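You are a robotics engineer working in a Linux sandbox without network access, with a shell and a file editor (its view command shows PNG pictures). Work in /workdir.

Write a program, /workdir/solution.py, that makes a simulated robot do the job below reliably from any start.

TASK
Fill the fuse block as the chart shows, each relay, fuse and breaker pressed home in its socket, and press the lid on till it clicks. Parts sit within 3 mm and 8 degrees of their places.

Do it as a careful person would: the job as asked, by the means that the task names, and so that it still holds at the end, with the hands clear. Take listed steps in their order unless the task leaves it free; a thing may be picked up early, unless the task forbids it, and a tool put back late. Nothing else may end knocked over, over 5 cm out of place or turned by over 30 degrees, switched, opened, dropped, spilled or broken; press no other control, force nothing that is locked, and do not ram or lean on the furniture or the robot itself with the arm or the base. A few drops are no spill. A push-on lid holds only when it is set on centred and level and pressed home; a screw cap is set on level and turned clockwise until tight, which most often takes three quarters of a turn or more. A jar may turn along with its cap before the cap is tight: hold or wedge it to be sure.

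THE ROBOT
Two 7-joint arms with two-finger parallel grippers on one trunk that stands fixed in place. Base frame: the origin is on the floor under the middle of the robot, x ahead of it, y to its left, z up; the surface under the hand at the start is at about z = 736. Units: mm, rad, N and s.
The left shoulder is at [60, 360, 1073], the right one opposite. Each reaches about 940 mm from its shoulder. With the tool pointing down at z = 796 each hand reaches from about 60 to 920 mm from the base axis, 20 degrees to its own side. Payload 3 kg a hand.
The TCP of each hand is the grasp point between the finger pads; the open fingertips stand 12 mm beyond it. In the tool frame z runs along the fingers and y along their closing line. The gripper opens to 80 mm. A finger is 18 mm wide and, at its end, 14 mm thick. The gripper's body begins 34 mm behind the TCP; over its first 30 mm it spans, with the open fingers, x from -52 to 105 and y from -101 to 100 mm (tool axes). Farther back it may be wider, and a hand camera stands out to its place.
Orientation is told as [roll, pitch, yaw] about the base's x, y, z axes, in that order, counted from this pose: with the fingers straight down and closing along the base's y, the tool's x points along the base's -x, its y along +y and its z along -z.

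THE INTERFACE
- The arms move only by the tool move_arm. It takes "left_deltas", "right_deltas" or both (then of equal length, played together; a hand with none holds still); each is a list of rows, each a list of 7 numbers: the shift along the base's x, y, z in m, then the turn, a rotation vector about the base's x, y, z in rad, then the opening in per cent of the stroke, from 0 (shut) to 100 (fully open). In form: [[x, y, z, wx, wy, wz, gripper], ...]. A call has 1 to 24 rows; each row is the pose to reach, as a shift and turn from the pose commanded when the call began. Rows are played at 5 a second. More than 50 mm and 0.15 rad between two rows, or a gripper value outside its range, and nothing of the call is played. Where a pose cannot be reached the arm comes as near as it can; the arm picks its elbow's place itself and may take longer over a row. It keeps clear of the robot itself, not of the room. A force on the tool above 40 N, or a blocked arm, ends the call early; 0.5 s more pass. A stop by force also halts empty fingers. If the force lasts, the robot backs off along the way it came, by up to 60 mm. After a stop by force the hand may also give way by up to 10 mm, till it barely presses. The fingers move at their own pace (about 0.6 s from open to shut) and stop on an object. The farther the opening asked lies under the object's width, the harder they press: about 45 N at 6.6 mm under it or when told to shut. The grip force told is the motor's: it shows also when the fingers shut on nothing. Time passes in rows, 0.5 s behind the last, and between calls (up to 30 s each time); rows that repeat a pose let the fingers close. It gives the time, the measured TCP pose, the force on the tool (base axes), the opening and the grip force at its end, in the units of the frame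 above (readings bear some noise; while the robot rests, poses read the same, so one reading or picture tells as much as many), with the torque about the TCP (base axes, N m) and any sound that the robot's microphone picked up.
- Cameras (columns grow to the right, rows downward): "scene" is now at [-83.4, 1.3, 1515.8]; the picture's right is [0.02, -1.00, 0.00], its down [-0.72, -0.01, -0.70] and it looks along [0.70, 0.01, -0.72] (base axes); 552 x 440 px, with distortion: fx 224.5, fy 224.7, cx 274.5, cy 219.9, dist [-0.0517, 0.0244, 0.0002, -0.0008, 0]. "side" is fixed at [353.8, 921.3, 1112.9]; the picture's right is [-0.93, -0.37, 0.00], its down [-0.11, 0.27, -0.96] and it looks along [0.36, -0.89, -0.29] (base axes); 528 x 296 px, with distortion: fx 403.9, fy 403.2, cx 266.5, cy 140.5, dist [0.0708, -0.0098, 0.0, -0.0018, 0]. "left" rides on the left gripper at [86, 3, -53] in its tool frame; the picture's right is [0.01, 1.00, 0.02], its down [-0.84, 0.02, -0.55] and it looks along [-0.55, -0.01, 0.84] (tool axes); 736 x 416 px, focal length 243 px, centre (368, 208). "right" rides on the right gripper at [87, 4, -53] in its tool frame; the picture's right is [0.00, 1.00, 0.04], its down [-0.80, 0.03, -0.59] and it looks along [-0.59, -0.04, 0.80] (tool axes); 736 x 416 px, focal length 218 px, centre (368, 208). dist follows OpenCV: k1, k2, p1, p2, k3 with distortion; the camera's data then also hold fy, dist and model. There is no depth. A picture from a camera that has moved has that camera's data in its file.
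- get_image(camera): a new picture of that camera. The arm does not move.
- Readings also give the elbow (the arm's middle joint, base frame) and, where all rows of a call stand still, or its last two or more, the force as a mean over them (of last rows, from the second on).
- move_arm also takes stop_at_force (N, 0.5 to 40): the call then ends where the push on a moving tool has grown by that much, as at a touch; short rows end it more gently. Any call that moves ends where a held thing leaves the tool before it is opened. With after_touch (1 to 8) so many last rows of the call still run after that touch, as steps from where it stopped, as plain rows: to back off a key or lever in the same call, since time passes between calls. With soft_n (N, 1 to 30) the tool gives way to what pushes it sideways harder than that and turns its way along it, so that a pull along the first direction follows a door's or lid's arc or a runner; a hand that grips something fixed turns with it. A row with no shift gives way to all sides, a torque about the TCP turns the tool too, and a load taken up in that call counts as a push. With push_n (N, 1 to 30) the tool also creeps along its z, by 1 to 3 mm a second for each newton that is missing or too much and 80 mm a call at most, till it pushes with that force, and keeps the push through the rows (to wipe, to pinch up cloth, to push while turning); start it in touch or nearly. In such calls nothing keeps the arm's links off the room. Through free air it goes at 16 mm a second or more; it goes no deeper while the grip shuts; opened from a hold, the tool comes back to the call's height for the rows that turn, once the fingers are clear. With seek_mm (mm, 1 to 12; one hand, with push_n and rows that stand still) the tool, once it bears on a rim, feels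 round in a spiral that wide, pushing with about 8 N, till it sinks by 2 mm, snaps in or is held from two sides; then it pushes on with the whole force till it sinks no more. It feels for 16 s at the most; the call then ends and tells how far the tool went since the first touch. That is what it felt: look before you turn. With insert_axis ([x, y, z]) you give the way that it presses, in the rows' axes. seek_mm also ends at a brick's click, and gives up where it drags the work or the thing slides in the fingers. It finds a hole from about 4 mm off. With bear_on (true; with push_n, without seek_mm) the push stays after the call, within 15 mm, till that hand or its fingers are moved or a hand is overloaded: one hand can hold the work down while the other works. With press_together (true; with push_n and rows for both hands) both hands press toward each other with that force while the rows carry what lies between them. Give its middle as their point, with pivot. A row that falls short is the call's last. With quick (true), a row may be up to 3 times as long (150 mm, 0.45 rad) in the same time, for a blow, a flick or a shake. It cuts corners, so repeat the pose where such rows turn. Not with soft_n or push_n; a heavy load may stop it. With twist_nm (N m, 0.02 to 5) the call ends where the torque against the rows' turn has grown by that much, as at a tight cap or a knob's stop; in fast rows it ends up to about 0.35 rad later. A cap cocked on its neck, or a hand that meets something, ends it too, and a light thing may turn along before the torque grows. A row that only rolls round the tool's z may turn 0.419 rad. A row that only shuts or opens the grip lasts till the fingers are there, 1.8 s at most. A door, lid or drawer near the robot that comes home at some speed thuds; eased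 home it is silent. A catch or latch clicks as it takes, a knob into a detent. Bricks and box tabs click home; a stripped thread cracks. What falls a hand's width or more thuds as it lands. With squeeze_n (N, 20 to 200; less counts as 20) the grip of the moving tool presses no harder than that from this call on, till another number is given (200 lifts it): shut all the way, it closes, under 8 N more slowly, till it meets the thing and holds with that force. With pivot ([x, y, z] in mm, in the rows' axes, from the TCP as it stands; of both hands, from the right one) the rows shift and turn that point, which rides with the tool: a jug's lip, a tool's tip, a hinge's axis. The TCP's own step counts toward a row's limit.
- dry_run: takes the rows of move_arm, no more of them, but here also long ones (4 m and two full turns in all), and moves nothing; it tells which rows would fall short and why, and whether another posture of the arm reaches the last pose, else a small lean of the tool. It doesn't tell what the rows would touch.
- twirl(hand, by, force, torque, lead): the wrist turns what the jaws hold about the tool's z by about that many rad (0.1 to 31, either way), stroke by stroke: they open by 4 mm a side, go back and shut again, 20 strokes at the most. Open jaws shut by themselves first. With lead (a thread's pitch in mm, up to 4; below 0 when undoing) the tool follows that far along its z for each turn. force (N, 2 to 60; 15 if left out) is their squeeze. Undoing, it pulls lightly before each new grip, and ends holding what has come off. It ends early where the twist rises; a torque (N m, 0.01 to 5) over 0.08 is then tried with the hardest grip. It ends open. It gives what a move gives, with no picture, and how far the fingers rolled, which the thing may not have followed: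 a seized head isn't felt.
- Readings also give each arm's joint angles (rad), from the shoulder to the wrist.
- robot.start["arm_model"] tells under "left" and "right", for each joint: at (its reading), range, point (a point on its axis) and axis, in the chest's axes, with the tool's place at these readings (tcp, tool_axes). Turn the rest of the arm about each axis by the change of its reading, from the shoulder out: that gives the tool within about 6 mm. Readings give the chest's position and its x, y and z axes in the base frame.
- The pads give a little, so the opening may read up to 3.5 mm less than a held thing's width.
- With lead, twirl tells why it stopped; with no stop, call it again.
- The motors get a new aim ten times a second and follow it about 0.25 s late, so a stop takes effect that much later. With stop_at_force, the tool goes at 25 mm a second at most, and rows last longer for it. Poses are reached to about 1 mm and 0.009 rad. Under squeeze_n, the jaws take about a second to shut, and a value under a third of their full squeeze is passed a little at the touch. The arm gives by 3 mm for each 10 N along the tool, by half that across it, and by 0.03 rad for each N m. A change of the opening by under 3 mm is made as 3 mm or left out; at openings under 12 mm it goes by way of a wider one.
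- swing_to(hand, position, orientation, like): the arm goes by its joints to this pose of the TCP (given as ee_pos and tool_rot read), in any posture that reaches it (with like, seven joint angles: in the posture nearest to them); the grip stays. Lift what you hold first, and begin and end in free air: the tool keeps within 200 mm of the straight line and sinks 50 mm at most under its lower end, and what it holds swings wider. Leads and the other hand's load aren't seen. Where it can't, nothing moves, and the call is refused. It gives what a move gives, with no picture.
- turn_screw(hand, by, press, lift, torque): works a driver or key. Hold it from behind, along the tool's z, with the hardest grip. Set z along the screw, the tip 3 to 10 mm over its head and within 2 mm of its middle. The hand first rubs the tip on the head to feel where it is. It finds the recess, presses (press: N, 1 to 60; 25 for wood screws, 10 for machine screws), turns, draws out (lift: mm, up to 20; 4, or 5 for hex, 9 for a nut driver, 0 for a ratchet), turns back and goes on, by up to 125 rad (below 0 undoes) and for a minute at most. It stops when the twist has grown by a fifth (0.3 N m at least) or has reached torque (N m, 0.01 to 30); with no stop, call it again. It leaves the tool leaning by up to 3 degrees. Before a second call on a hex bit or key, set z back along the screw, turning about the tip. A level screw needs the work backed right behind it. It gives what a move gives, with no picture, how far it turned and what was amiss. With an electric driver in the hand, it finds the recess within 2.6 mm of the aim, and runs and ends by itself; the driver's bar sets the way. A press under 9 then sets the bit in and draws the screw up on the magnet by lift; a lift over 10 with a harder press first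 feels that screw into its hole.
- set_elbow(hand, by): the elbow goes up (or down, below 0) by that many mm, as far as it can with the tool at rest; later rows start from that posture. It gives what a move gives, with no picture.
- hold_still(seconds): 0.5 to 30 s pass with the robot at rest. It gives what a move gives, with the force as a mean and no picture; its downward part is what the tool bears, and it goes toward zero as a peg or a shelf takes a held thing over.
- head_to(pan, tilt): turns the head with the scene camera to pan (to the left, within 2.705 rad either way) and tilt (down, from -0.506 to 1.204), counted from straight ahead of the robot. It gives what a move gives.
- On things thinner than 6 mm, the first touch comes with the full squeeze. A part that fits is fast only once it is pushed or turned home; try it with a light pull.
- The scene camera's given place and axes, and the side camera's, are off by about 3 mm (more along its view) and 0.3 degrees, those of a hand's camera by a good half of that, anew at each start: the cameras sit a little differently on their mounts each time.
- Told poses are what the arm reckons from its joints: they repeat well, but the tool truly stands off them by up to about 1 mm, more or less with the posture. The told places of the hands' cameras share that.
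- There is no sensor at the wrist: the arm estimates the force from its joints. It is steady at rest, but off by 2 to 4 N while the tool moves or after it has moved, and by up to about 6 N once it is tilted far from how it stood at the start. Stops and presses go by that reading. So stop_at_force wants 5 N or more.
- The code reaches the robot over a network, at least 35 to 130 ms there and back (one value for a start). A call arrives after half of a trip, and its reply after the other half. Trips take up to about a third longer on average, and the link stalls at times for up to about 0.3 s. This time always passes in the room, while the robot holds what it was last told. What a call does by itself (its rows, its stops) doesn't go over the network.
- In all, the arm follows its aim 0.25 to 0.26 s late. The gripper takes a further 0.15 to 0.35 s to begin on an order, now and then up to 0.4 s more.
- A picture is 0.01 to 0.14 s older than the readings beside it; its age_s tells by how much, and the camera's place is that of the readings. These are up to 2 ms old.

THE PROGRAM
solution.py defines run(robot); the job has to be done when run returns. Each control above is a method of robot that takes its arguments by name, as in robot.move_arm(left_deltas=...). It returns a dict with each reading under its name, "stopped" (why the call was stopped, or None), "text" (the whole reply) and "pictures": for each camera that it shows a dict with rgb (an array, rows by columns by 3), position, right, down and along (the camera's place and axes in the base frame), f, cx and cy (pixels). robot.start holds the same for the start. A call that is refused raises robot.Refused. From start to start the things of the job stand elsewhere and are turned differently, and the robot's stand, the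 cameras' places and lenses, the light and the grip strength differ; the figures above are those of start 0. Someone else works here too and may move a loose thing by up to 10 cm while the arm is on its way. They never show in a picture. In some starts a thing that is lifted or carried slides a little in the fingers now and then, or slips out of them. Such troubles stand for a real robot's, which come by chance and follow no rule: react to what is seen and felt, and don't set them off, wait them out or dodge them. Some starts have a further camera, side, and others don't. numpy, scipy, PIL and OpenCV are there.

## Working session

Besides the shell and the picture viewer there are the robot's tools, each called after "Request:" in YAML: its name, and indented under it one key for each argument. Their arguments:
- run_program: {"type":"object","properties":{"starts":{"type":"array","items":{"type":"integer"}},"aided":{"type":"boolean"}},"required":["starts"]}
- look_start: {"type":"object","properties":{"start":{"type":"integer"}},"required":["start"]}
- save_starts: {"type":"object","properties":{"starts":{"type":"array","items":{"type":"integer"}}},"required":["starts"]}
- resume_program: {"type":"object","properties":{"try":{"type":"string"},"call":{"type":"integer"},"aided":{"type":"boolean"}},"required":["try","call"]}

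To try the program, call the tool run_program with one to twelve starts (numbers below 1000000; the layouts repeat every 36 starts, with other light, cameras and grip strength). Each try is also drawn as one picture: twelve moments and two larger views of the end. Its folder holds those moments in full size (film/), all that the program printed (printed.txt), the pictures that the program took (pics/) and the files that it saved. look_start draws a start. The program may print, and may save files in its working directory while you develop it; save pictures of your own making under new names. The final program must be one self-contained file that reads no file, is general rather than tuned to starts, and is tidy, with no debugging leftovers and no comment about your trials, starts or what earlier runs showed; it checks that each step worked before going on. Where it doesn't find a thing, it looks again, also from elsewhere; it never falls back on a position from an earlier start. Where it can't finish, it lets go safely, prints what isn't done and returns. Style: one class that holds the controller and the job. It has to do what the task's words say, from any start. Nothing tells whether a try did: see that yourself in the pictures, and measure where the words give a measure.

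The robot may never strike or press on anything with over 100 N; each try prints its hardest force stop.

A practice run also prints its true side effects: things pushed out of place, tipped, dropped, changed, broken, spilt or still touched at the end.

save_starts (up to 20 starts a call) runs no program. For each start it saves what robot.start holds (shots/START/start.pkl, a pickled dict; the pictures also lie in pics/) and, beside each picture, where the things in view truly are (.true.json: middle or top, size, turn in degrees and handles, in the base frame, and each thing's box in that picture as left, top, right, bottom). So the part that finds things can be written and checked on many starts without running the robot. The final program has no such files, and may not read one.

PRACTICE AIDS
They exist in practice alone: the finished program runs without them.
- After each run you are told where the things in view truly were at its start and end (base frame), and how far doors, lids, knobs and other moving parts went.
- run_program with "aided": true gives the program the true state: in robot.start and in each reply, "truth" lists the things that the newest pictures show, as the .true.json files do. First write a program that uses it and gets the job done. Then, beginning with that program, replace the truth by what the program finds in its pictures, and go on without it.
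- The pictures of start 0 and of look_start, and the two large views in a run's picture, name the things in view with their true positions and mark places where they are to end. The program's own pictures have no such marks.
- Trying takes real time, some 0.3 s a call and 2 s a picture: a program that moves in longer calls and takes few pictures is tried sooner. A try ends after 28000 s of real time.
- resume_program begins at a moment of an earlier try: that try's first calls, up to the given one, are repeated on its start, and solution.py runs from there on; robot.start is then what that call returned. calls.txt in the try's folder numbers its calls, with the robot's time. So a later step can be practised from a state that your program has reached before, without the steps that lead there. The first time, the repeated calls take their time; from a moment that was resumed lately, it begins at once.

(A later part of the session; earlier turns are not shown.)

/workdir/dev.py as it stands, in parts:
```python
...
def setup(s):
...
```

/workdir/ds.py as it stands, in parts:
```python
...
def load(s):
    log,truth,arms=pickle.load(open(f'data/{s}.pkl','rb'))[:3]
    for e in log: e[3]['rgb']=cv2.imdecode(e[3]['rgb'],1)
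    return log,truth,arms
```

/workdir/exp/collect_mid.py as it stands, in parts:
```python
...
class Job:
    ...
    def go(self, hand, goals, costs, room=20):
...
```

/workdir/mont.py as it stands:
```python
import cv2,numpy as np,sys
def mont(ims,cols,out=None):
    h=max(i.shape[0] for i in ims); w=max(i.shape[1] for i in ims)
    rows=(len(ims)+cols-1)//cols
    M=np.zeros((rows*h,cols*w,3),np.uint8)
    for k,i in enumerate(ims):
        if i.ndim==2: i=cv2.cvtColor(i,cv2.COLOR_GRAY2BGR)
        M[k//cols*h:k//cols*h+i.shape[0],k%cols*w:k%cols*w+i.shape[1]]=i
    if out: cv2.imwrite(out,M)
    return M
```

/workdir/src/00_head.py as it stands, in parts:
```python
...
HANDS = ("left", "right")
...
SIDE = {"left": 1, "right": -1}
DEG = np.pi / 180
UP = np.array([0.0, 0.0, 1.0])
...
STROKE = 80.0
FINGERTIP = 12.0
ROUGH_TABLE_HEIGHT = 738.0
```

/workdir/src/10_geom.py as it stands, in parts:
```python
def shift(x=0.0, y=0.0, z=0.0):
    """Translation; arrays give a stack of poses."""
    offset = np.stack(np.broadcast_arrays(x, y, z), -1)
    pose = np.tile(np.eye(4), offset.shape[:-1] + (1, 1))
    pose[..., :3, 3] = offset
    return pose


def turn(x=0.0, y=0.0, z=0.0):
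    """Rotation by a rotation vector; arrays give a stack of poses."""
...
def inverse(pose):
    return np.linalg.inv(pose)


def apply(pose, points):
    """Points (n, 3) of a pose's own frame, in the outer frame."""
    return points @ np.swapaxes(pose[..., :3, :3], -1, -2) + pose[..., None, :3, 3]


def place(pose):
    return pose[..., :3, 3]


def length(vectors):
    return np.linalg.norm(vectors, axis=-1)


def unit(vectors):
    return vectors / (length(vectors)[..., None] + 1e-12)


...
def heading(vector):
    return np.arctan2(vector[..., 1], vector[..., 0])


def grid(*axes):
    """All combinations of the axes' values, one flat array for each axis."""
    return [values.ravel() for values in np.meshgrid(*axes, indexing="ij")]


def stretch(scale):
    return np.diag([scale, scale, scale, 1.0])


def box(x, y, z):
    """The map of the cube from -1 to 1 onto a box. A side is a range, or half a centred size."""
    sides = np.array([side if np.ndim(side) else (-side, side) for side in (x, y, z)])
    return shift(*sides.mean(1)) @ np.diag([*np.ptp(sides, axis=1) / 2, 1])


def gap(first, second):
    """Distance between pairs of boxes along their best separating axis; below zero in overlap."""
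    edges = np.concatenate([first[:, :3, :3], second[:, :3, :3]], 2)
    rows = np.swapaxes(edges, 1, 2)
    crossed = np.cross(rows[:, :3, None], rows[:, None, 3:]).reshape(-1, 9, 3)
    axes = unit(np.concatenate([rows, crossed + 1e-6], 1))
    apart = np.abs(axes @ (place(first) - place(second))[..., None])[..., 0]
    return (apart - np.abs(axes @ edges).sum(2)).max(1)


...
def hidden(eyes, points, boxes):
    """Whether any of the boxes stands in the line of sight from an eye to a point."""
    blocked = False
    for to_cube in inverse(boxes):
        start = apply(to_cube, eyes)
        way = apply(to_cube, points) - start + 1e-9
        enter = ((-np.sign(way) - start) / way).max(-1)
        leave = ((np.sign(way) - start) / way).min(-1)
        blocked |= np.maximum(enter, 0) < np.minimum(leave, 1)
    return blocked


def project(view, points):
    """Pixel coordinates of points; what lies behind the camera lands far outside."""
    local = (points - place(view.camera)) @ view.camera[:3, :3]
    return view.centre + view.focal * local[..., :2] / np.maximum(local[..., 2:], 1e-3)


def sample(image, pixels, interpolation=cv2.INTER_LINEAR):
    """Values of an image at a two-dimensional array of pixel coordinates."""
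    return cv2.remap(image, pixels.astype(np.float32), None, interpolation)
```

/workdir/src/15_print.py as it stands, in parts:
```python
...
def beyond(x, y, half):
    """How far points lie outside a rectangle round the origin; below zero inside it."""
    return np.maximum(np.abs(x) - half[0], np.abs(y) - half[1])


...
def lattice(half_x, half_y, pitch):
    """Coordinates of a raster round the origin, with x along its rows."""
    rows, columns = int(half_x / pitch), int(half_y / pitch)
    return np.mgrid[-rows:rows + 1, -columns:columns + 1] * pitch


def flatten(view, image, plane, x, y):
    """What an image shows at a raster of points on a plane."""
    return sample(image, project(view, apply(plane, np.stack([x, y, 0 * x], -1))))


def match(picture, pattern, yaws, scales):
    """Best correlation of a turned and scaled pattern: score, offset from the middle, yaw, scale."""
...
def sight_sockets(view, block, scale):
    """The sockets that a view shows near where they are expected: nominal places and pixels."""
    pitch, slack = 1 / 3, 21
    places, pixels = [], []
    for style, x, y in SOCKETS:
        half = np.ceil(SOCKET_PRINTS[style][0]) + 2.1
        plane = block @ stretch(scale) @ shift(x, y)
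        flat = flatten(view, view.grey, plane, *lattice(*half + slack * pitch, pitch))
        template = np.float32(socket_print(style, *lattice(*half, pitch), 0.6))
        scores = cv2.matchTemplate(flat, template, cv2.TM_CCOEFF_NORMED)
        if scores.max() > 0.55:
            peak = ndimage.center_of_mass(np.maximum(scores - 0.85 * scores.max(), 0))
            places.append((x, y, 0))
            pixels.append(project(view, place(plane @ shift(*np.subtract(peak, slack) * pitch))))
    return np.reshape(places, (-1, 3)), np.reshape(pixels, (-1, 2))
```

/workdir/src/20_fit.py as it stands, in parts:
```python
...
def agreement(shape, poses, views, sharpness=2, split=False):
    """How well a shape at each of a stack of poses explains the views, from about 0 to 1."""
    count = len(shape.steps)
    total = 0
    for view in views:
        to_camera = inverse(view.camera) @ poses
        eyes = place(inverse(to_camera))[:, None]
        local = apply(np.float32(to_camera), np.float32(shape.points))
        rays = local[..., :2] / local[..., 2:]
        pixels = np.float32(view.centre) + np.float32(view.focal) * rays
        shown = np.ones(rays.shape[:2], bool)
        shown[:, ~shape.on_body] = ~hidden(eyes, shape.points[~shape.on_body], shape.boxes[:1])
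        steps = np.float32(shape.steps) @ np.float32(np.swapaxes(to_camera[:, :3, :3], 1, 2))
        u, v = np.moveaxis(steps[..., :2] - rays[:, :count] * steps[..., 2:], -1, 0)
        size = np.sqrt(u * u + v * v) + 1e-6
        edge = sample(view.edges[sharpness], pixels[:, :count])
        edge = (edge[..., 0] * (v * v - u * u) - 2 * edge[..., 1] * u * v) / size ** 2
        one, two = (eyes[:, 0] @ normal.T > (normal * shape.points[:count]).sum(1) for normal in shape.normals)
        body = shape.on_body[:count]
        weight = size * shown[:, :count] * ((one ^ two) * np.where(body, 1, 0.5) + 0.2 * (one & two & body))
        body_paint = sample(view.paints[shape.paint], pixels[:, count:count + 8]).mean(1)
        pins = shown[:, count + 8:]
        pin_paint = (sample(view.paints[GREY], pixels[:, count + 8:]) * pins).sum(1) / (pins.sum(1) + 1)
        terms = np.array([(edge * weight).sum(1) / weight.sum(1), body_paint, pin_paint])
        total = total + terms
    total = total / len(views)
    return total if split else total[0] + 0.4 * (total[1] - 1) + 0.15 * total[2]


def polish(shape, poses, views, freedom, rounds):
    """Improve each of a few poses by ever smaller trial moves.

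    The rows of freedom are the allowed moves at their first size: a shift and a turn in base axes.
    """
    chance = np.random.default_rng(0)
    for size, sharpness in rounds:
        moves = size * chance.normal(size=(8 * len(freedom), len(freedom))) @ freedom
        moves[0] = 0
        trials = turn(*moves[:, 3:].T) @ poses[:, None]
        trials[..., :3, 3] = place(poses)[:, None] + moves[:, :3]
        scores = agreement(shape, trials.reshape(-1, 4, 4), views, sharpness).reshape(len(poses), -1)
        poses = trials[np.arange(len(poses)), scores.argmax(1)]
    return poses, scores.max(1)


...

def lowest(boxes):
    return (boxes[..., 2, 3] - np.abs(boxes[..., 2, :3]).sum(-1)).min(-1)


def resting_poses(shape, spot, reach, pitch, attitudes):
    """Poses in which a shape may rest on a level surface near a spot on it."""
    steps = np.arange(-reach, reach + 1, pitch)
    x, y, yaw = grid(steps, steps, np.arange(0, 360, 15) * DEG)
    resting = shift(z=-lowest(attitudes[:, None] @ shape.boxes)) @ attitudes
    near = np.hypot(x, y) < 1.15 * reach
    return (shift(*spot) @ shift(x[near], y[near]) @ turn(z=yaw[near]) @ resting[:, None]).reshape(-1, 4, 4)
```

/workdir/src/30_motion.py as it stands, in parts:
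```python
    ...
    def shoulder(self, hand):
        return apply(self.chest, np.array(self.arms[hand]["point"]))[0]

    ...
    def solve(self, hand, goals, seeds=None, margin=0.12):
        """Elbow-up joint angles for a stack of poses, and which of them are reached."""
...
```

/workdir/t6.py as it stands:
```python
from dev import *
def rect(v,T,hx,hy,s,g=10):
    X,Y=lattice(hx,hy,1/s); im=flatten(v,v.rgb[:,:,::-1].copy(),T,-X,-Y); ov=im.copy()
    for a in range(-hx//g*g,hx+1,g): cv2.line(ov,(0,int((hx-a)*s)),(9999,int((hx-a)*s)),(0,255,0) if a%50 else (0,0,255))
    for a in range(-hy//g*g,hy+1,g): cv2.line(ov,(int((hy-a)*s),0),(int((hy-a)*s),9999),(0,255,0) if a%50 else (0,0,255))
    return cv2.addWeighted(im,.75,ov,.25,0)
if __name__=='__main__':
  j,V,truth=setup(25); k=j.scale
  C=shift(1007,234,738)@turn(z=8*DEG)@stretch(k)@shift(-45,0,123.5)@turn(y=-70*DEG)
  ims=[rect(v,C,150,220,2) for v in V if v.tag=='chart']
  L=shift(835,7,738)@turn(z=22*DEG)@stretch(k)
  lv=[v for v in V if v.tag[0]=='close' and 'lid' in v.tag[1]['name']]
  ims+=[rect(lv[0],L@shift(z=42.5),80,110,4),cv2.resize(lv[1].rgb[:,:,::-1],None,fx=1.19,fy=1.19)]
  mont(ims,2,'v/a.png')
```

View /workdir/v/a.png

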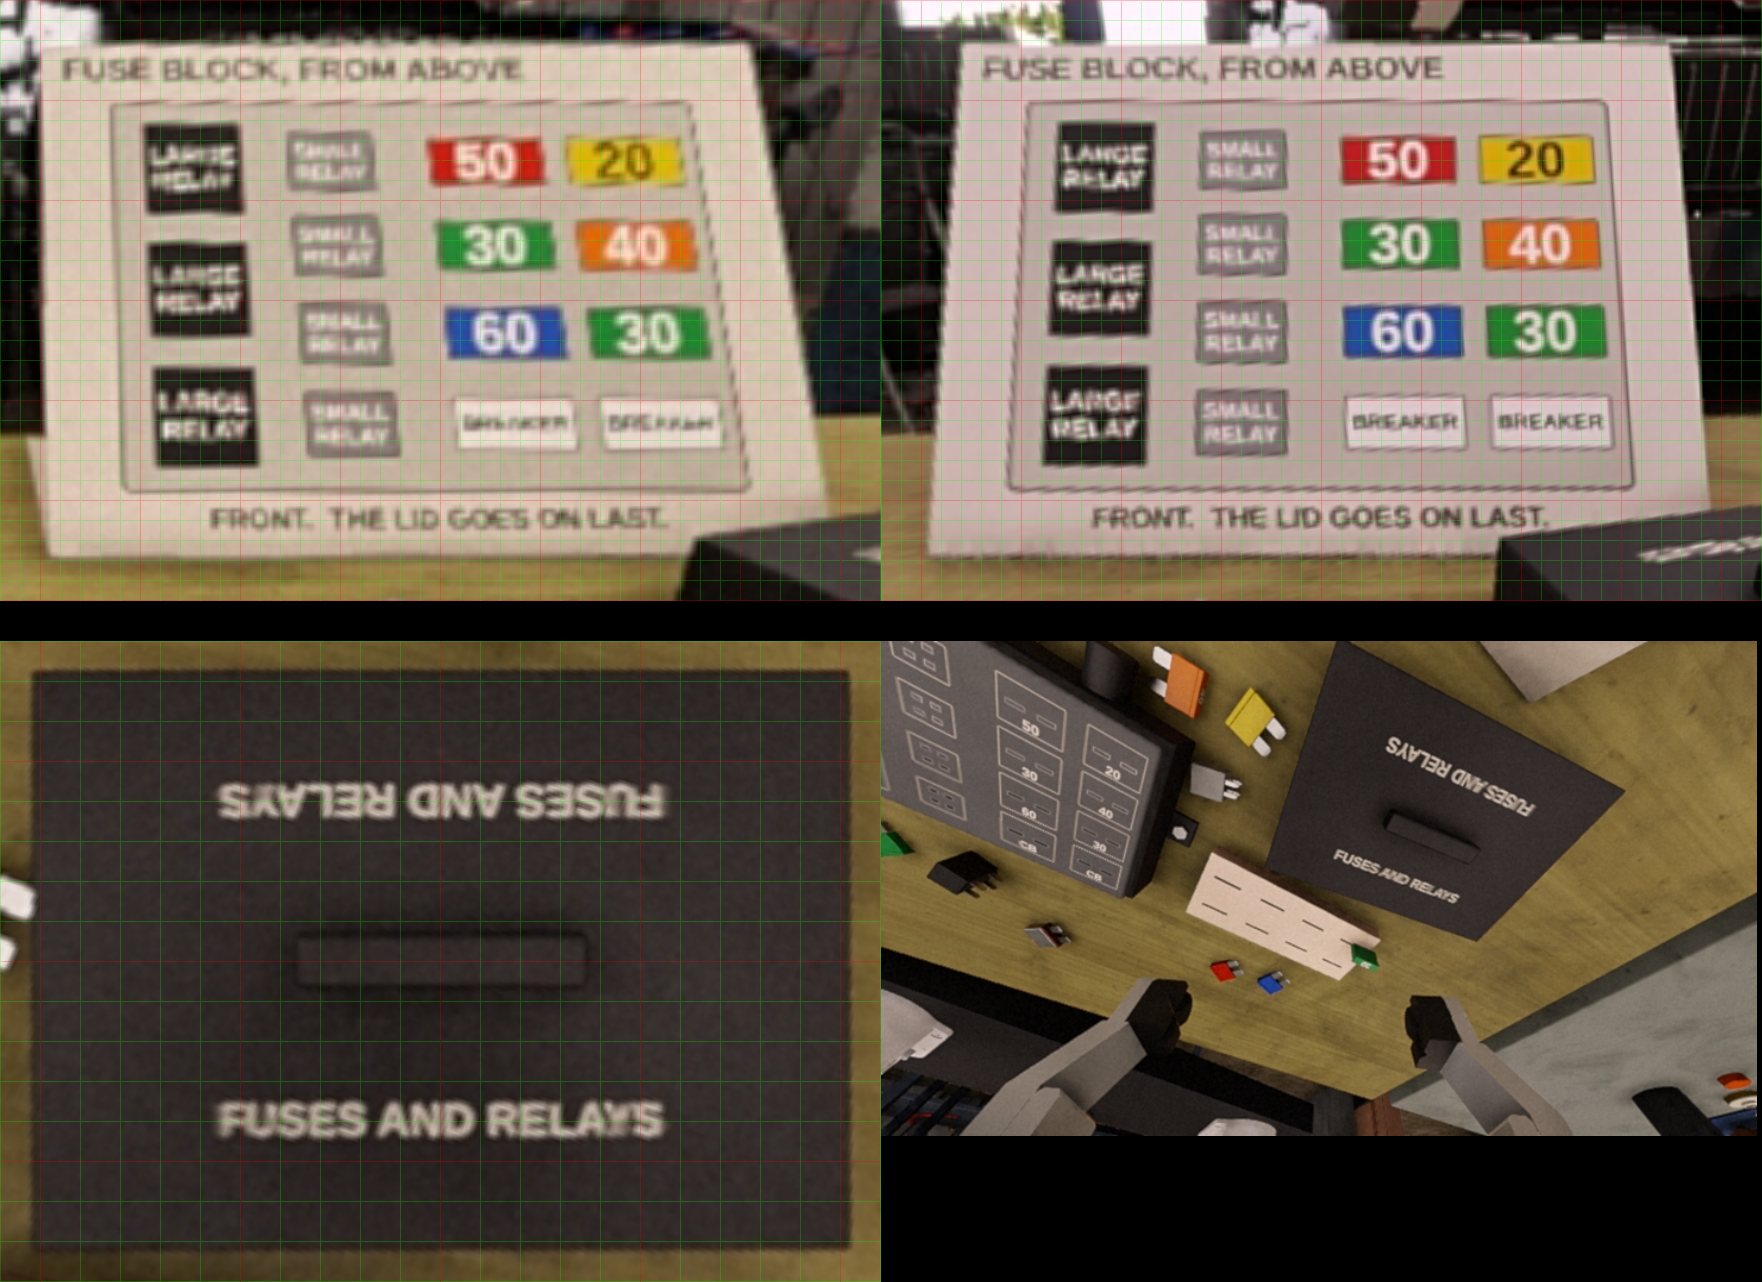

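```bash
cd /workdir && cat > t7.py <<'EOF'
from t6 import *
j,V,truth=setup(25); k=j.scale
C0=shift(1007,234,738)@turn(z=8*DEG)@stretch(k);C=C0@shift(-45,0,123.5)@turn(y=-70*DEG)
vs=[v for v in V if v.tag=='chart']
A=[(39,43),(751,43),(50,556),(486,161),(625,161),(516,424),(662,424),(194,168),(205,416),(331,161),(352,424)]
Bb=[(962,43),(1671,43),(928,555),(1398,160),(1537,160),(1405,422),(1551,422),(1105,167),(1097,415),(1243,160),(1242,422)]
for a,b in zip(A,Bb):
    M=[];r=[]
    for v,(u,w) in zip(vs,(a,(b[0]-881,b[1]))):
        d=unit(place(C@shift(150-w/2,220-u/2))-place(v.camera)); Q=np.eye(3)-np.outer(d,d); M.append(Q); r.append(Q@place(v.camera))
    print(apply(inverse(C0),np.linalg.solve(sum(M),sum(r))[None])[0].round(1))
ims=[]
for s in (25,23):
    j,V,truth=setup(s); k=j.scale; sv=[v for v in V if v.tag=='survey']; print(k)
    ims+=[rect(sv[4],j.block@shift(-40,250,-24*k),70,150,3),rect(sv[9],j.block@shift(-40,-250,-24*k),70,150,3)]
cl=[v for v in V if v.tag[0]=='close']
for x,y,z in ((90,60,15),(90,-45,15),(0,112,4),(0,-112,4)):
    P=j.block@stretch(k)@shift(x,y,z-42); v=min(cl+sv,key=lambda v:length(place(v.camera)[:2]-place(P)[:2])); ims.append(rect(v,P,40,75,6)); print(place(inverse(P)@v.camera))
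mont(ims,2,'v/a.png')
EOF
python t7.py
```

```text
[ 50.1 197.  248.5]
[  47.3 -194.7  248.3]
[-91.4 195.3   4.8]
[ 14.4 -42.9 187.8]
[  14.6 -117.9  187.8]
[-58.2 -43.2  63.1]
[ -58.1 -117.6   63. ]
[ 11.7 114.8 184.3]
[-53.9 114.5  65.7]
[ 14.3  40.7 187.8]
[-57.2  40.   62.7]
1.057812670932886
0.9804372938009644
[ 11.57  12.67 122.99]
[ 22.21  38.21 144.14]
[-17.94   6.19 163.5 ]
[-25.89 -17.24 247.21]
```

View /workdir/v/a.png

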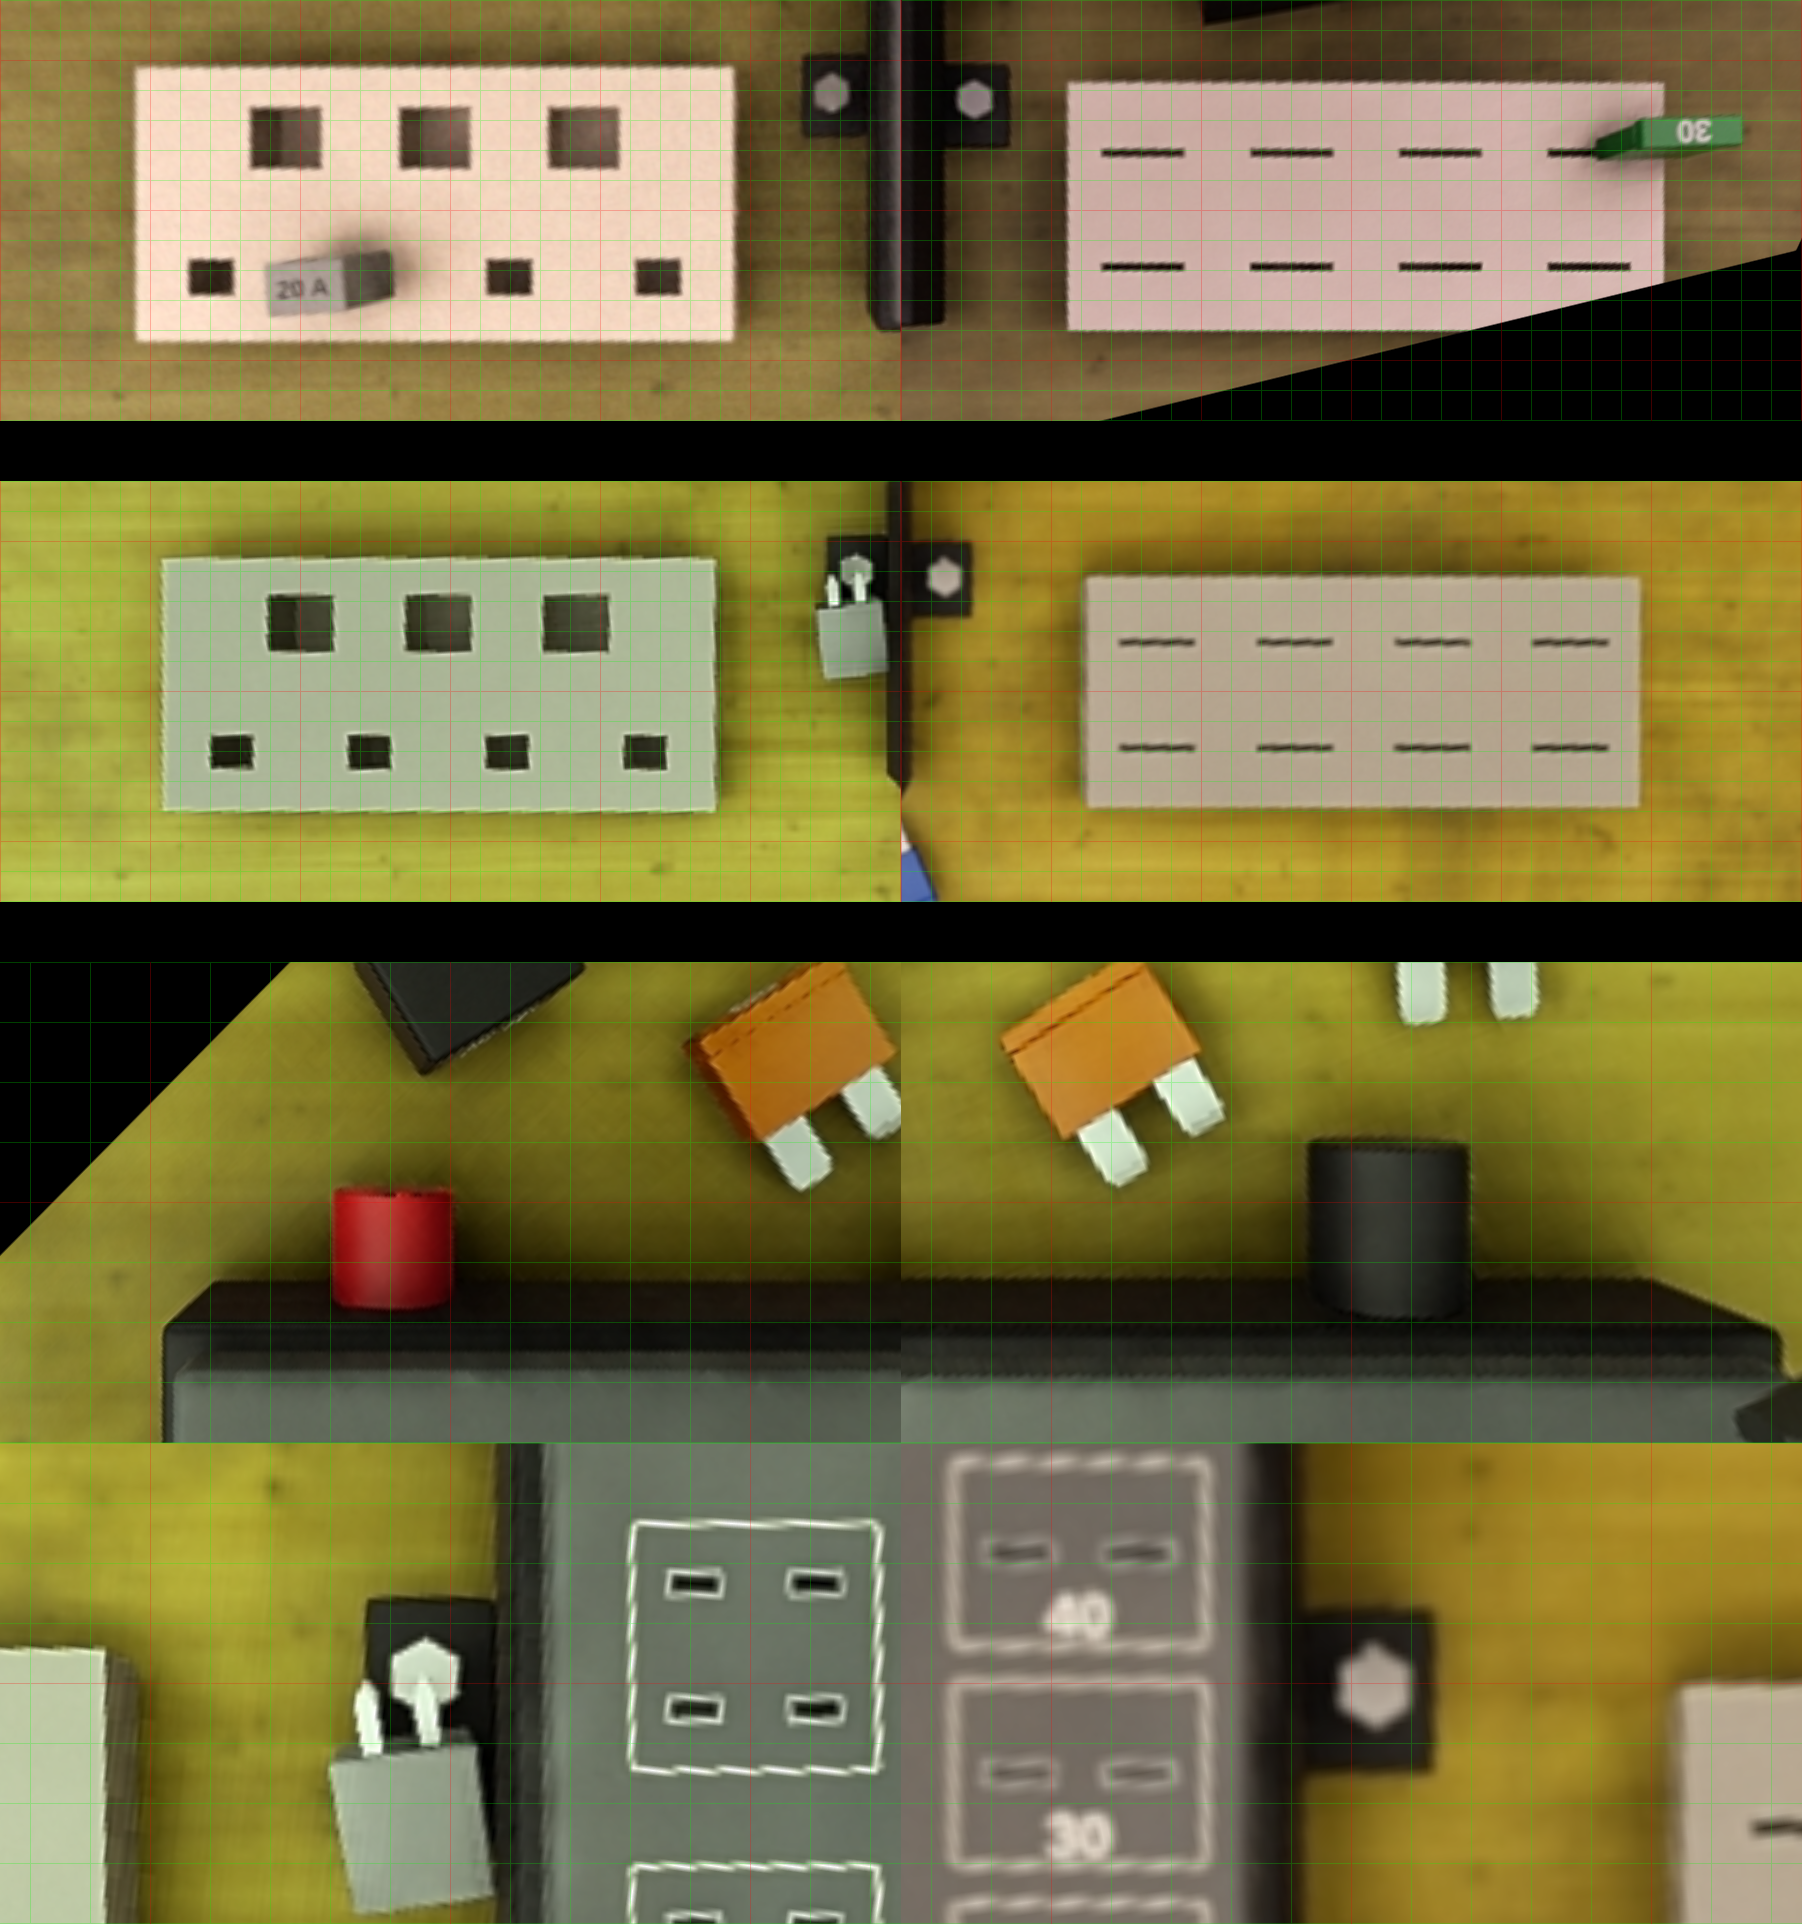

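```bash
cd /workdir && mkdir -p old && cp -r src old/src1 && rm src/15_print.py src/20_fit.py && cat > src/12_things.py <<'EOF'


# What the job's things look like at nominal size; their true size is measured from the block.
BLACK, GREY, COLOURED = range(3)
BLOCK_HEIGHT = 42.0
BLOCK_BOXES = np.array([  # housing, ears, bolt heads and the two cable glands
    box(73, 103, (0, BLOCK_HEIGHT)), box(14, 126, (0, 5)), box(7, 122, (0, 10)),
    box((0, 92), (60, 80), (0, 26)), box((0, 100), (-64, -38), (0, 29))])
HOLDER_BOXES = {"left": box(43, 94, (0, 18)), "right": box(39, 94, (0, 18))}
LID_BOXES = np.array([box(72.5, 102.5, 21.2), box(6.6, 34, (21.2, 34.5))])
LID_OVERLAP = 8.6
CHART_FACE = shift(z=126) @ turn(y=-60 * DEG)
CHART_ZOOM = 1.555
SOCKETS = [("large relay", x, 74.0) for x in (44.0, 0.0, -44.0)] + [
    (style, x, y) for style, y in (("small relay", 26.0), ("fuse", -28.0), ("fuse", -76.0))
    for x in (46.5, 15.5, -15.5, -46.5)]
# Half sizes of a socket's printed outline, of its cell on the chart and of the frame round a slot.
STYLES = {
    "large relay": Record(outline=(16, 16), cell=(25, 25), frame=(1.6, 3.5), slot=(8.0, 7.75)),
    "small relay": Record(outline=(10, 13), cell=(17.5, 22), frame=(1.6, 2.35), slot=(4.05, 4.45)),
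    "fuse": Record(outline=(13, 17.9), cell=(13.5, 30), frame=(1.45, 4.9), slot=(0.0, 8.35)),
}
# Socket style, paint, size of the body and size of a pin.
PARTS = {
    "large relay": ("large relay", BLACK, (27.6, 27.6, 24.8), (1.0, 5.8, 10.3)),
    "small relay": ("small relay", GREY, (14.6, 22.5, 24.8), (1.0, 3.3, 9.8)),
    "breaker": ("fuse", GREY, (10.0, 29.0, 26.5), (1.0, 8.5, 12.7)),
    "fuse": ("fuse", COLOURED, (7.5, 29.0, 21.5), (1.0, 8.4, 12.7)),
}


def make_shape(boxes, paint, spacing, **details):
    """A body with further boxes on it, and sample points along their edges and inside them."""
    edges, inner = [], []
    for index, solid in enumerate(boxes):
        half = np.diag(solid)[:3]
        for axis, first, second in product(range(3), (-1, 1), (-1, 1)):
            along, one, two = np.roll(np.eye(3), -axis, 0) * [[1], [first], [second]]
            count = round(2 * half[axis] / spacing + 0.2)
            edges += [(place(solid) + half * (one + two + along * ((2 * step + 1) / count - 1)),
                       along * 2 * half[axis] / count, one, two, index) for step in range(count)]
        spread = [(0, 0, -0.5), (0, 0, 0.2)] if index else list(product((-0.6, 0.6), repeat=3))
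        inner += list(apply(solid, np.array(spread)))
    points, steps, one, two, index = map(np.array, zip(*edges))
    return Record(boxes=np.array(boxes), half=np.diag(boxes[0])[:3], paint=paint, steps=steps,
                  points=np.vstack([points, inner]), faces=(one, two),
                  on_body=np.r_[index == 0, np.arange(len(inner)) < 8], **details)


def make_part(name, scale):
    """A part upright round the middle of its body.

    From above it is gripped at the yaw that leaves the fingers room between its neighbours.
    """
    style, paint, body, pin = PARTS[name]
    slots = sorted(set(product(*[(-offset, offset) for offset in STYLES[style].slot])))
    boxes = [box(*np.divide(body, 2))] + [
        shift(x, y, -(body[2] + pin[2]) / 2) @ box(*np.divide(pin, 2)) for x, y in slots]
    boxes = stretch(scale) @ boxes
    return make_shape(boxes, paint, 6, name=name, handle=boxes[0], travel=scale * pin[2],
                      grip_yaw=np.pi / 2 * (style == "fuse"))


def make_lid(scale):
    boxes = stretch(scale) @ LID_BOXES
    return make_shape(boxes, BLACK, 22, name="lid", handle=boxes[1], travel=scale * LID_OVERLAP,
                      grip_yaw=np.pi / 2)


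def make_chart(scale):
    cells = [shift(CHART_ZOOM * x, CHART_ZOOM * y) @ box(*STYLES[style].cell, (0.1, 0.3))
             for style, x, y in SOCKETS]
    return make_shape(stretch(scale) @ [box(141, 196, (-2, 0)), *cells], GREY, 40)


def boxes_of(things):
    return np.reshape([solid for thing in things for solid in thing.pose @ thing.shape.boxes],
                      (-1, 4, 4))
EOF
cat > src/20_vision.py <<'EOF'


# ---------------------------------------------------------------------- finding the block's print

def beyond(x, y, half):
    """How far points lie outside a rectangle round the origin; below zero inside it."""
    return np.maximum(np.abs(x) - half[0], np.abs(y) - half[1])


def socket_print(style, x, y, line):
    to_frame = np.abs(beyond(np.abs(x) - style.slot[0], np.abs(y) - style.slot[1], style.frame))
    to_line = np.minimum(np.abs(beyond(x, y, style.outline)), to_frame + 0.8 * line)
    return np.float32(np.exp(-0.5 * (to_line / line) ** 2))


def lattice(half_x, half_y, pitch):
    """Coordinates of a raster round the origin, with x along its rows."""
    rows, columns = int(half_x / pitch), int(half_y / pitch)
    return np.mgrid[-rows:rows + 1, -columns:columns + 1] * pitch


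def flatten(view, image, plane, x, y):
    """What an image shows at a raster of points on a plane."""
    return sample(image, project(view, apply(plane, np.stack([x, y, 0 * x], -1))))


def find_print(view):
    """The best match of the block's print in one view: its score, rough pose and scale."""
    pitch = 1.5
    plane = shift(670, 0, ROUGH_TABLE_HEIGHT + BLOCK_HEIGHT)
    flat = flatten(view, view.grey, plane, *lattice(250, 520, pitch))
    lines = np.minimum(cv2.morphologyEx(np.log(flat + 20), cv2.MORPH_TOPHAT, np.ones((5, 5))), 0.4)
    x, y = lattice(66, 97, pitch)
    pattern = sum(socket_print(STYLES[style], x - a, y - b, 1.4) for style, a, b in SOCKETS)
    size = np.array(pattern.shape)
    matches = []
    for yaw, scale in product(np.arange(-30, 31, 3) * DEG, np.arange(0.82, 1.19, 0.03)):
        rotation = turn(z=yaw)[:2, :2]
        half = (np.abs(rotation) @ size * scale / 2).astype(int)
        offsets = np.moveaxis(lattice(*half, 1), 0, -1) @ rotation / scale
        template = sample(pattern - pattern.mean(), (offsets + size // 2)[..., ::-1])
        scores = cv2.matchTemplate(lines, template, cv2.TM_CCOEFF_NORMED)
        peak = np.unravel_index(scores.argmax(), scores.shape) + half - np.array(lines.shape) // 2
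        matches.append(Record(score=scores.max(), scale=scale,
                              pose=plane @ shift(*peak * pitch) @ turn(z=yaw)))
    return best_of(matches)


def sight_sockets(view, block, scale):
    """The sockets that a view shows near where they are expected: nominal places and pixels."""
    pitch, slack = 1 / 3, 21
    places, pixels = [], []
    for style, x, y in SOCKETS:
        half = np.ceil(STYLES[style].outline) + 2.1
        plane = block @ stretch(scale) @ shift(x, y)
        flat = flatten(view, view.grey, plane, *lattice(*half + slack * pitch, pitch))
        template = socket_print(STYLES[style], *lattice(*half, pitch), 0.6)
        scores = cv2.matchTemplate(flat, template, cv2.TM_CCOEFF_NORMED)
        if scores.max() > 0.55:
            peak = ndimage.center_of_mass(np.maximum(scores - 0.85 * scores.max(), 0))
            places.append((x, y, 0))
            pixels.append(project(view, place(plane @ shift(*np.subtract(peak, slack) * pitch))))
    return np.reshape(places, (-1, 3)), np.reshape(pixels, (-1, 2))


# ---------------------------------------------------------------------- fitting shapes to views

# The moves that a fit may try, one to a row: a shift and a turn in the base's axes.
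FREE = np.diag([1.5, 1.5, 1.5, 0.1, 0.1, 0.1])
LEVEL = FREE[[0, 1, 5]]
# Upright, on the broad side, on the narrow side and on the head.
ATTITUDES = turn(x=[0, 0, np.pi / 2, np.pi], y=[0, np.pi / 2, 0, 0])


def best_of(matches):
    return max(matches, key=lambda match: match.score)


def develop(view, neutral):
    """Add maps of colour, paint and edge direction to a view, given the colour of a mid grey."""
    red, green, blue = cv2.split(cv2.GaussianBlur(np.float32(view.rgb / neutral), (0, 0), 0.7))
    light, brightest = (red + green + blue) / 3, np.maximum(np.maximum(red, green), blue)
    opposed = np.dstack([0.6 * light, red - (green + blue) / 2, 0.87 * (green - blue)])
    tint = opposed[..., 1:] / (brightest[..., None] + 0.15)
    view.colour = np.dstack([tint, 0.2 * np.log(light + 0.15)])
    vivid = length(tint)
    plain = np.clip(2 - 2.4 * vivid / np.clip(np.percentile(vivid, 75), 0.2, 0.55), 0, 1)
    dark = np.clip(4 - 5.5 * brightest, 0, 1)
    view.paints = [dark, plain * (1 - dark), np.clip(5 * vivid - 1.5, 0, 1)]
    across, down = (cv2.Scharr(opposed, -1, *order) / 32 for order in ((1, 0), (0, 1)))
    strongest = cv2.dilate((across ** 2 + down ** 2).sum(2), np.ones((3, 3)))
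    doubled_angle = np.dstack([(across ** 2 - down ** 2).sum(2), 2 * (across * down).sum(2)])
    edges = doubled_angle / (strongest[..., None] + 0.02 ** 2)
    view.edges = [cv2.GaussianBlur(edges, (0, 0), blur) * blur for blur in (3.0, 1.4)] + [edges]


def agreement(shape, poses, views, sharpness=2):
    """How well a shape at each of a stack of poses explains the views, from about 0 to 1."""
    count = len(shape.steps)
    body = shape.on_body[:count]
    total = 0
    for view in views:
        to_camera = np.float32(inverse(view.camera) @ poses)
        eyes = -place(to_camera)[:, None] @ to_camera[:, :3, :3]
        local = apply(to_camera, np.float32(shape.points))
        rays = local[..., :2] / np.maximum(local[..., 2:], 1)
        pixels = np.float32(view.centre) + np.float32(view.focal) * rays
        shown = np.ones(rays.shape[:2], bool)
        shown[:, ~shape.on_body] = ~hidden(eyes, shape.points[~shape.on_body], shape.boxes[:1])

        steps = np.float32(shape.steps) @ np.swapaxes(to_camera[:, :3, :3], 1, 2)
        u, v = np.moveaxis(steps[..., :2] - rays[:, :count] * steps[..., 2:], -1, 0)
        size = np.hypot(u, v) + 1e-6
        cosine, sine = np.moveaxis(sample(view.edges[sharpness], pixels[:, :count]), -1, 0)
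        edge = (cosine * (v * v - u * u) - 2 * sine * u * v) / size ** 2
        one, two = (eyes[:, 0] @ normal.T > (normal * shape.points[:count]).sum(1)
                    for normal in shape.faces)
        outline, crease = one ^ two, one & two & body
        weight = size * shown[:, :count] * (outline * np.where(body, 1, 0.5) + 0.2 * crease)
        total += (edge * weight).sum(1) / weight.sum(1)

        pins = shown[:, count + 8:]
        total += 0.4 * (sample(view.paints[shape.paint], pixels[:, count:count + 8]).mean(1) - 1)
        metal = sample(view.paints[GREY], pixels[:, count:])[:, 8:]
        total += 0.15 * (metal * pins).sum(1) / (pins.sum(1) + 1)
    return total / len(views)


def polish(shape, poses, views, freedom, rounds):
    """Improve each of a few poses by ever smaller trial moves."""
    chance = np.random.default_rng(0)
    for size, sharpness in rounds:
        moves = size * chance.normal(size=(8 * len(freedom), len(freedom))) @ freedom
        moves[0] = 0
        trials = turn(*moves[:, 3:].T * 20 / length(shape.half)) @ poses[:, None]
        trials[..., :3, 3] = place(poses)[:, None] + moves[:, :3]
        scores = agreement(shape, trials.reshape(-1, 4, 4), views, sharpness)
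        scores = scores.reshape(len(poses), -1)
        poses = trials[np.arange(len(poses)), scores.argmax(1)]
    order = np.argsort(-scores.max(1))
    return poses[order], scores.max()


def fit(shape, guesses, views, freedom):
    """The best match of a shape near any of a stack of poses."""
    guesses = guesses.reshape(-1, 4, 4)
    batches = np.array_split(guesses, len(guesses) // 1000 + 1)
    scores = np.concatenate([agreement(shape, batch, views, 0) for batch in batches])
    poses = guesses[np.argsort(-scores)[:200]]
    bodies = poses @ shape.boxes[0]
    alike = length(bodies[:, None] - bodies).max(-1) < 6
    poses = poses[~np.tril(alike, -1).any(1)][:20]
    poses, _ = polish(shape, poses, views, freedom, [(1.5, 1), (1, 1), (0.6, 1), (0.3, 2)])
    poses, score = polish(shape, poses[:4], views, freedom, [(0.5 * 0.72 ** n, 2) for n in range(7)])
    return Record(shape=shape, pose=poses[0], score=score, tries=0)


def resting_poses(shape, spot, reach, pitch, attitudes):
    """Poses in which a shape may rest on a level surface near a spot on it."""
    steps = np.arange(-reach, reach + 1, pitch)
    x, y, yaw = grid(steps, steps, np.arange(0, 2 * np.pi, 1.3 * pitch / length(shape.half)))
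    around = (shift(*spot) @ shift(x, y) @ turn(z=yaw))[np.hypot(x, y) < 1.15 * reach]
    return around[:, None] @ shift(z=-lowest(attitudes[:, None] @ shape.boxes)) @ attitudes


def clarity(view, points, solids):
    """How much of a view a level patch at each point fills: nothing where it is out of sight."""
    pixels = project(view, points)
    toward = place(view.camera) - points
    share = toward[..., 2] * (250 / length(toward)) ** 3 / 250
    seen = (pixels > 8).all(-1) & (pixels < view.limit).all(-1) & (share > 0.15)
    seen[seen] = ~hidden(place(view.camera)[None], points[seen], solids)
    return share * seen


def top_points(solid, pitch):
    """A raster of points on the top of a box."""
    half = length(solid[:3, :2].T)
    x, y = lattice(*half, pitch)
    return apply(solid, np.stack([x / half[0], y / half[1], np.ones(x.shape)], -1))


def oddness(views, points, solids):
    """For a raster of points, the share of the views in which each differs from most others."""
    odd, total = 0, 0.05
    for view in views:
        weight = clarity(view, points, solids)
        if np.count_nonzero(weight) > 150:
            colours = sample(view.colour, project(view, points))
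            usual = np.median(colours[weight > 0], 0)
            odd += weight * (length(colours - usual) > 0.05 + 0.22 * length(usual[:2]))
            total += weight
    return ndimage.gaussian_filter(odd / total + np.zeros(points.shape[:2]), 1.0)


def tint_at(views, points):
    """The typical tint at some points: a vector whose direction is the hue."""
    return np.median([sample(view.colour, project(view, points[None]))[0, :, :2]
                      for view in views], (0, 1))
EOF
python - <<'EOF'
s=open('src/10_geom.py').read()
s=s.replace('''def gap(first''','''def lowest(boxes):
    """Height of the lowest corner among some boxes."""
    return (boxes[..., 2, 3] - np.abs(boxes[..., 2, :3]).sum(-1)).min(-1)


def gap(first''').replace("    blocked = False\n","    blocked = np.zeros(np.broadcast_shapes(eyes.shape, points.shape)[:-1], bool)\n")
open('src/10_geom.py','w').write(s)
EOF
cat > src/25_class.py <<'EOF'


class FuseBlockJob:
    """The robot's controller and the job. A step that goes wrong raises a RuntimeError."""

    def __init__(self, robot):
        self.robot = robot
        self.state = robot.start
        self.arms = robot.start["arm_model"]
        self.chest = shift(*robot.start["chest position"])
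        self.chest[:3, :3] = np.transpose(robot.start["chest axes"])
        self.asked_opening = dict.fromkeys(HANDS, STROKE)
        self.held = dict.fromkeys(HANDS)
        self.arm_offset = {hand: np.zeros(3) for hand in HANDS}
        self.mount_error = {hand: np.eye(4) for hand in HANDS}
        self.neutral = {}
        self.first_views = [self.make_view(hand, robot.start["pictures"][hand]) for hand in HANDS]
        self.mount = {view.hand: inverse(self.pose(view.hand)) @ view.camera
                      for view in self.first_views}
        self.ground, self.scale = shift(z=ROUGH_TABLE_HEIGHT), 1.0
        self.fixtures = np.empty((0, 4, 4))
        self.surfaces, self.sockets, self.parts, self.lids = [], [], [], []
EOF
cat > src/50_look.py <<'EOF'

    # ------------------------------------------------------------------ looking

    def make_view(self, hand, picture):
        told = shift(*picture["position"])
        told[:3, :3] = np.transpose([picture["right"], picture["down"], picture["along"]])
        view = Record(hand=hand, told=told, focal=picture["f"], rgb=picture["rgb"],
                      centre=np.array([picture["cx"], picture["cy"]]) - 0.5,
                      grey=picture["rgb"].mean(2, dtype=np.float32))
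        self.correct(view)
        fingers = project(view, place(self.pose(hand) @ shift(9, 0, FINGERTIP)))
        view.limit = np.array([view.grey.shape[1], fingers[1]]) - 8
        if self.neutral:
            develop(view, self.neutral[hand])
        return view

    def correct(self, view):
        view.camera = shift(*self.arm_offset[view.hand]) @ view.told @ self.mount_error[view.hand]

    def picture(self, hand):
        return self.make_view(hand, self.robot.get_image(camera=hand)["pictures"][hand])

    def look(self, hand, target, distance, yaw=None, pitch=0.0, apart_from=None):
        """A view of a point from as steeply above it as the arm allows.

        The tool keeps near the given yaw and pitch, and the camera apart from another view's.
        """
        rings = [turn(z=np.arange(12) * 30 * DEG) @ turn(y=slant * DEG) for slant in (15, 30, 45, 60)]
        directions = np.vstack([UP, *[ring[:, :3, 2] for ring in rings]])
        eyes = target + distance * directions
        around = target + np.array([(0, 0, 0), (9, 9, 0), (9, -9, 0), (-9, 9, 0), (-9, -9, 0)])
        costs = np.arccos(directions[:, 2]) + 3 * hidden(eyes[:, None], around, self.solids()).mean(1)
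        if apart_from:
            costs += 4 * np.maximum(0, 0.5 - length(directions - unit(place(apart_from.camera) - target)))

        which, yaws, pitches, leans = grid(
            range(len(eyes)), np.arange(-180, 180, 20) * DEG, (-0.35, 0, 0.35), (0, 0.45))
        bearing = heading(target - self.shoulder(hand))
        tools = turn(leans * np.sin(bearing), -leans * np.cos(bearing)) @ facing(yaws, pitches)
        cameras = tools @ self.mount[hand]
        tools = shift(*(eyes[which] - place(cameras)).T) @ tools
        sight = -(directions[which, None] @ cameras[:, :3, :3])[:, 0]
        off_centre = sight[:, :2] / np.maximum(sight[:, 2:], 0.01) - (0, -0.25)
        framed = (np.abs(off_centre) < (0.45, 0.27)).all(1)
        costs = costs[which] + 0.3 * leans + 0.3 * length(off_centre) + 0.15 * np.abs(pitches - pitch)
        if yaw is not None:
            costs += 2 * (1 - np.cos(yaws - yaw)) + 2 * np.abs(pitches - pitch)
        self.go(hand, tools[framed], costs[framed])
        return self.picture(hand)

    def calibrate(self, views):
        """Fit the block's pose and size, the cameras' mounts and the offset between the arms."""
        guesses = [find_print(view) for view in views]
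        rough = best_of(guesses)
        sightings = [sight_sockets(view, guess.pose, guess.scale)
                     for view, guess in zip(views, guesses)]
        spread = np.r_[[30] * 3, 0.1, 0.1, [1.5] * 3, ([2] * 3 + [0.004] * 3) * 2]

        def residuals(unknowns):
            values = unknowns * spread
            self.scale = rough.scale + values[4]
            self.ground = (rough.pose @ shift(*values[:3] - BLOCK_HEIGHT * UP) @ turn(z=values[3]))
            for hand, error in zip(HANDS, values[8:].reshape(2, 6)):
                self.arm_offset[hand] = SIDE[hand] * values[5:8] / 2
                self.mount_error[hand] = shift(*error[:3]) @ turn(*error[3:])
            errors = [0.5 * unknowns]
            for view, (places, pixels) in zip(views, sightings):
                self.correct(view)
                errors.append(project(view, apply(self.block_top(), self.scale * places)) - pixels)
            return np.concatenate(errors, axis=None)

        for _ in range(2):
            solution = least_squares(residuals, np.zeros(len(spread)), loss="soft_l1", f_scale=0.5)
            errors = residuals(solution.x)[len(spread):]
            sightings = [sight_sockets(view, self.block_top(), self.scale) for view in views]
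        if len(errors) < 8 * len(views) or np.median(np.abs(errors)) > 0.6:
            raise RuntimeError("the views of the block do not agree")
        for hand in HANDS:
            tops = [flatten(view, view.rgb, self.block_top(), *lattice(55, 85, 5))
                    for view in views if view.hand == hand]
            self.neutral[hand] = np.median(tops, (0, 1, 2))
        for view in views:
            develop(view, self.neutral[view.hand])

    def block_top(self):
        return self.ground @ shift(z=self.scale * BLOCK_HEIGHT)

    def read_chart(self, views):
        """Find the chart behind the block and note what it shows for each socket."""
        x, y, yaw = grid(np.arange(180, 480, 12), np.arange(-300, 350, 12), np.arange(-30, 31, 4) * DEG)
        face = shift(*self.scale * place(CHART_FACE)) @ shift(*-place(CHART_FACE)) @ CHART_FACE
        guesses = self.ground @ shift(x, y) @ turn(z=yaw) @ face
        chart = fit(make_chart(self.scale), guesses, views, 3 * LEVEL)
        if chart.score < 0.3:
            raise RuntimeError("the chart is not in sight")
        shapes = {name: make_part(name, self.scale) for name in PARTS}
        beside_text = np.array(list(product((-5, 0, 5), (-25, 25), [0])))
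        self.sockets = []
        for style, x, y in SOCKETS:
            cell = chart.pose @ stretch(self.scale) @ shift(CHART_ZOOM * x, CHART_ZOOM * y)
            tint = tint_at(views, apply(cell, beside_text))
            shape = shapes["breaker" if style == "fuse" and length(tint) < 0.25 else style]
            seat = self.block_top() @ shift(self.scale * x, self.scale * y, shape.half[2])
            self.sockets.append(Record(shape=shape, pose=seat, tint=tint, filled=False))
        return chart

    def find_holder(self, side, views):
        shape = make_shape([stretch(self.scale) @ HOLDER_BOXES[side]], GREY, 22)
        x, y, yaw = grid(np.arange(-150, 100, 8), np.arange(190, 380, 8), np.arange(-12, 13, 4) * DEG)
        views = self.clearest(views, place(self.ground @ shift(0, 270 * SIDE[side], 50)), 4)
        return fit(shape, self.ground @ shift(x, SIDE[side] * y) @ turn(z=yaw), views, 2 * LEVEL)

    def find_lid(self, views):
        """The best match of the lid at the largest black patches over the table."""
        shape, pitch = make_lid(self.scale), 10
        points = top_points(self.ground @ WORK_AREA, pitch) + 2 * shape.half[2] * UP
        weights = np.array([clarity(view, points - 5 * UP, self.fixtures) for view in views])
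        black = [sample(view.paints[BLACK], project(view, points)) for view in views]
        black = ndimage.gaussian_filter((weights * black).sum(0) / (weights.sum(0) + 0.05), 4)
        matches = []
        for _ in range(3):
            spot = points.reshape(-1, 3)[black.argmax()]
            black[length(points - spot) < 80] = 0
            guesses = resting_poses(shape, spot - 2 * shape.half[2] * UP, 48, 8, ATTITUDES[:1])
            matches.append(fit(shape, guesses, self.clearest(views, spot + 20 * UP, 3) or views, 2 * LEVEL))
            if matches[-1].score > 0.45:
                break
        return best_of(matches)

    def clearest(self, views, point, count):
        solids = self.solids()
        shares = np.array([clarity(view, point[None], solids)[0] for view in views])
        return [views[index] for index in np.argsort(-shares)[:count] if shares[index] > 0]

    def identify(self, spot, views, on_holder):
        """The part that best explains what the views show at a spot on a surface."""
        shapes = {socket.shape.name: socket.shape for socket in self.sockets}.values()
        matches = []
        for shape in shapes:
            guesses = resting_poses(shape, spot, 12, 4, ATTITUDES)
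            guesses[:, 0, 2, 3] -= shape.travel * on_holder
            matches.append(fit(shape, guesses, views, LEVEL))
        if best_of(matches).score < 0.55 and len(views) > 1:
            for level in [match for match in matches if match.score > best_of(matches).score - 0.15]:
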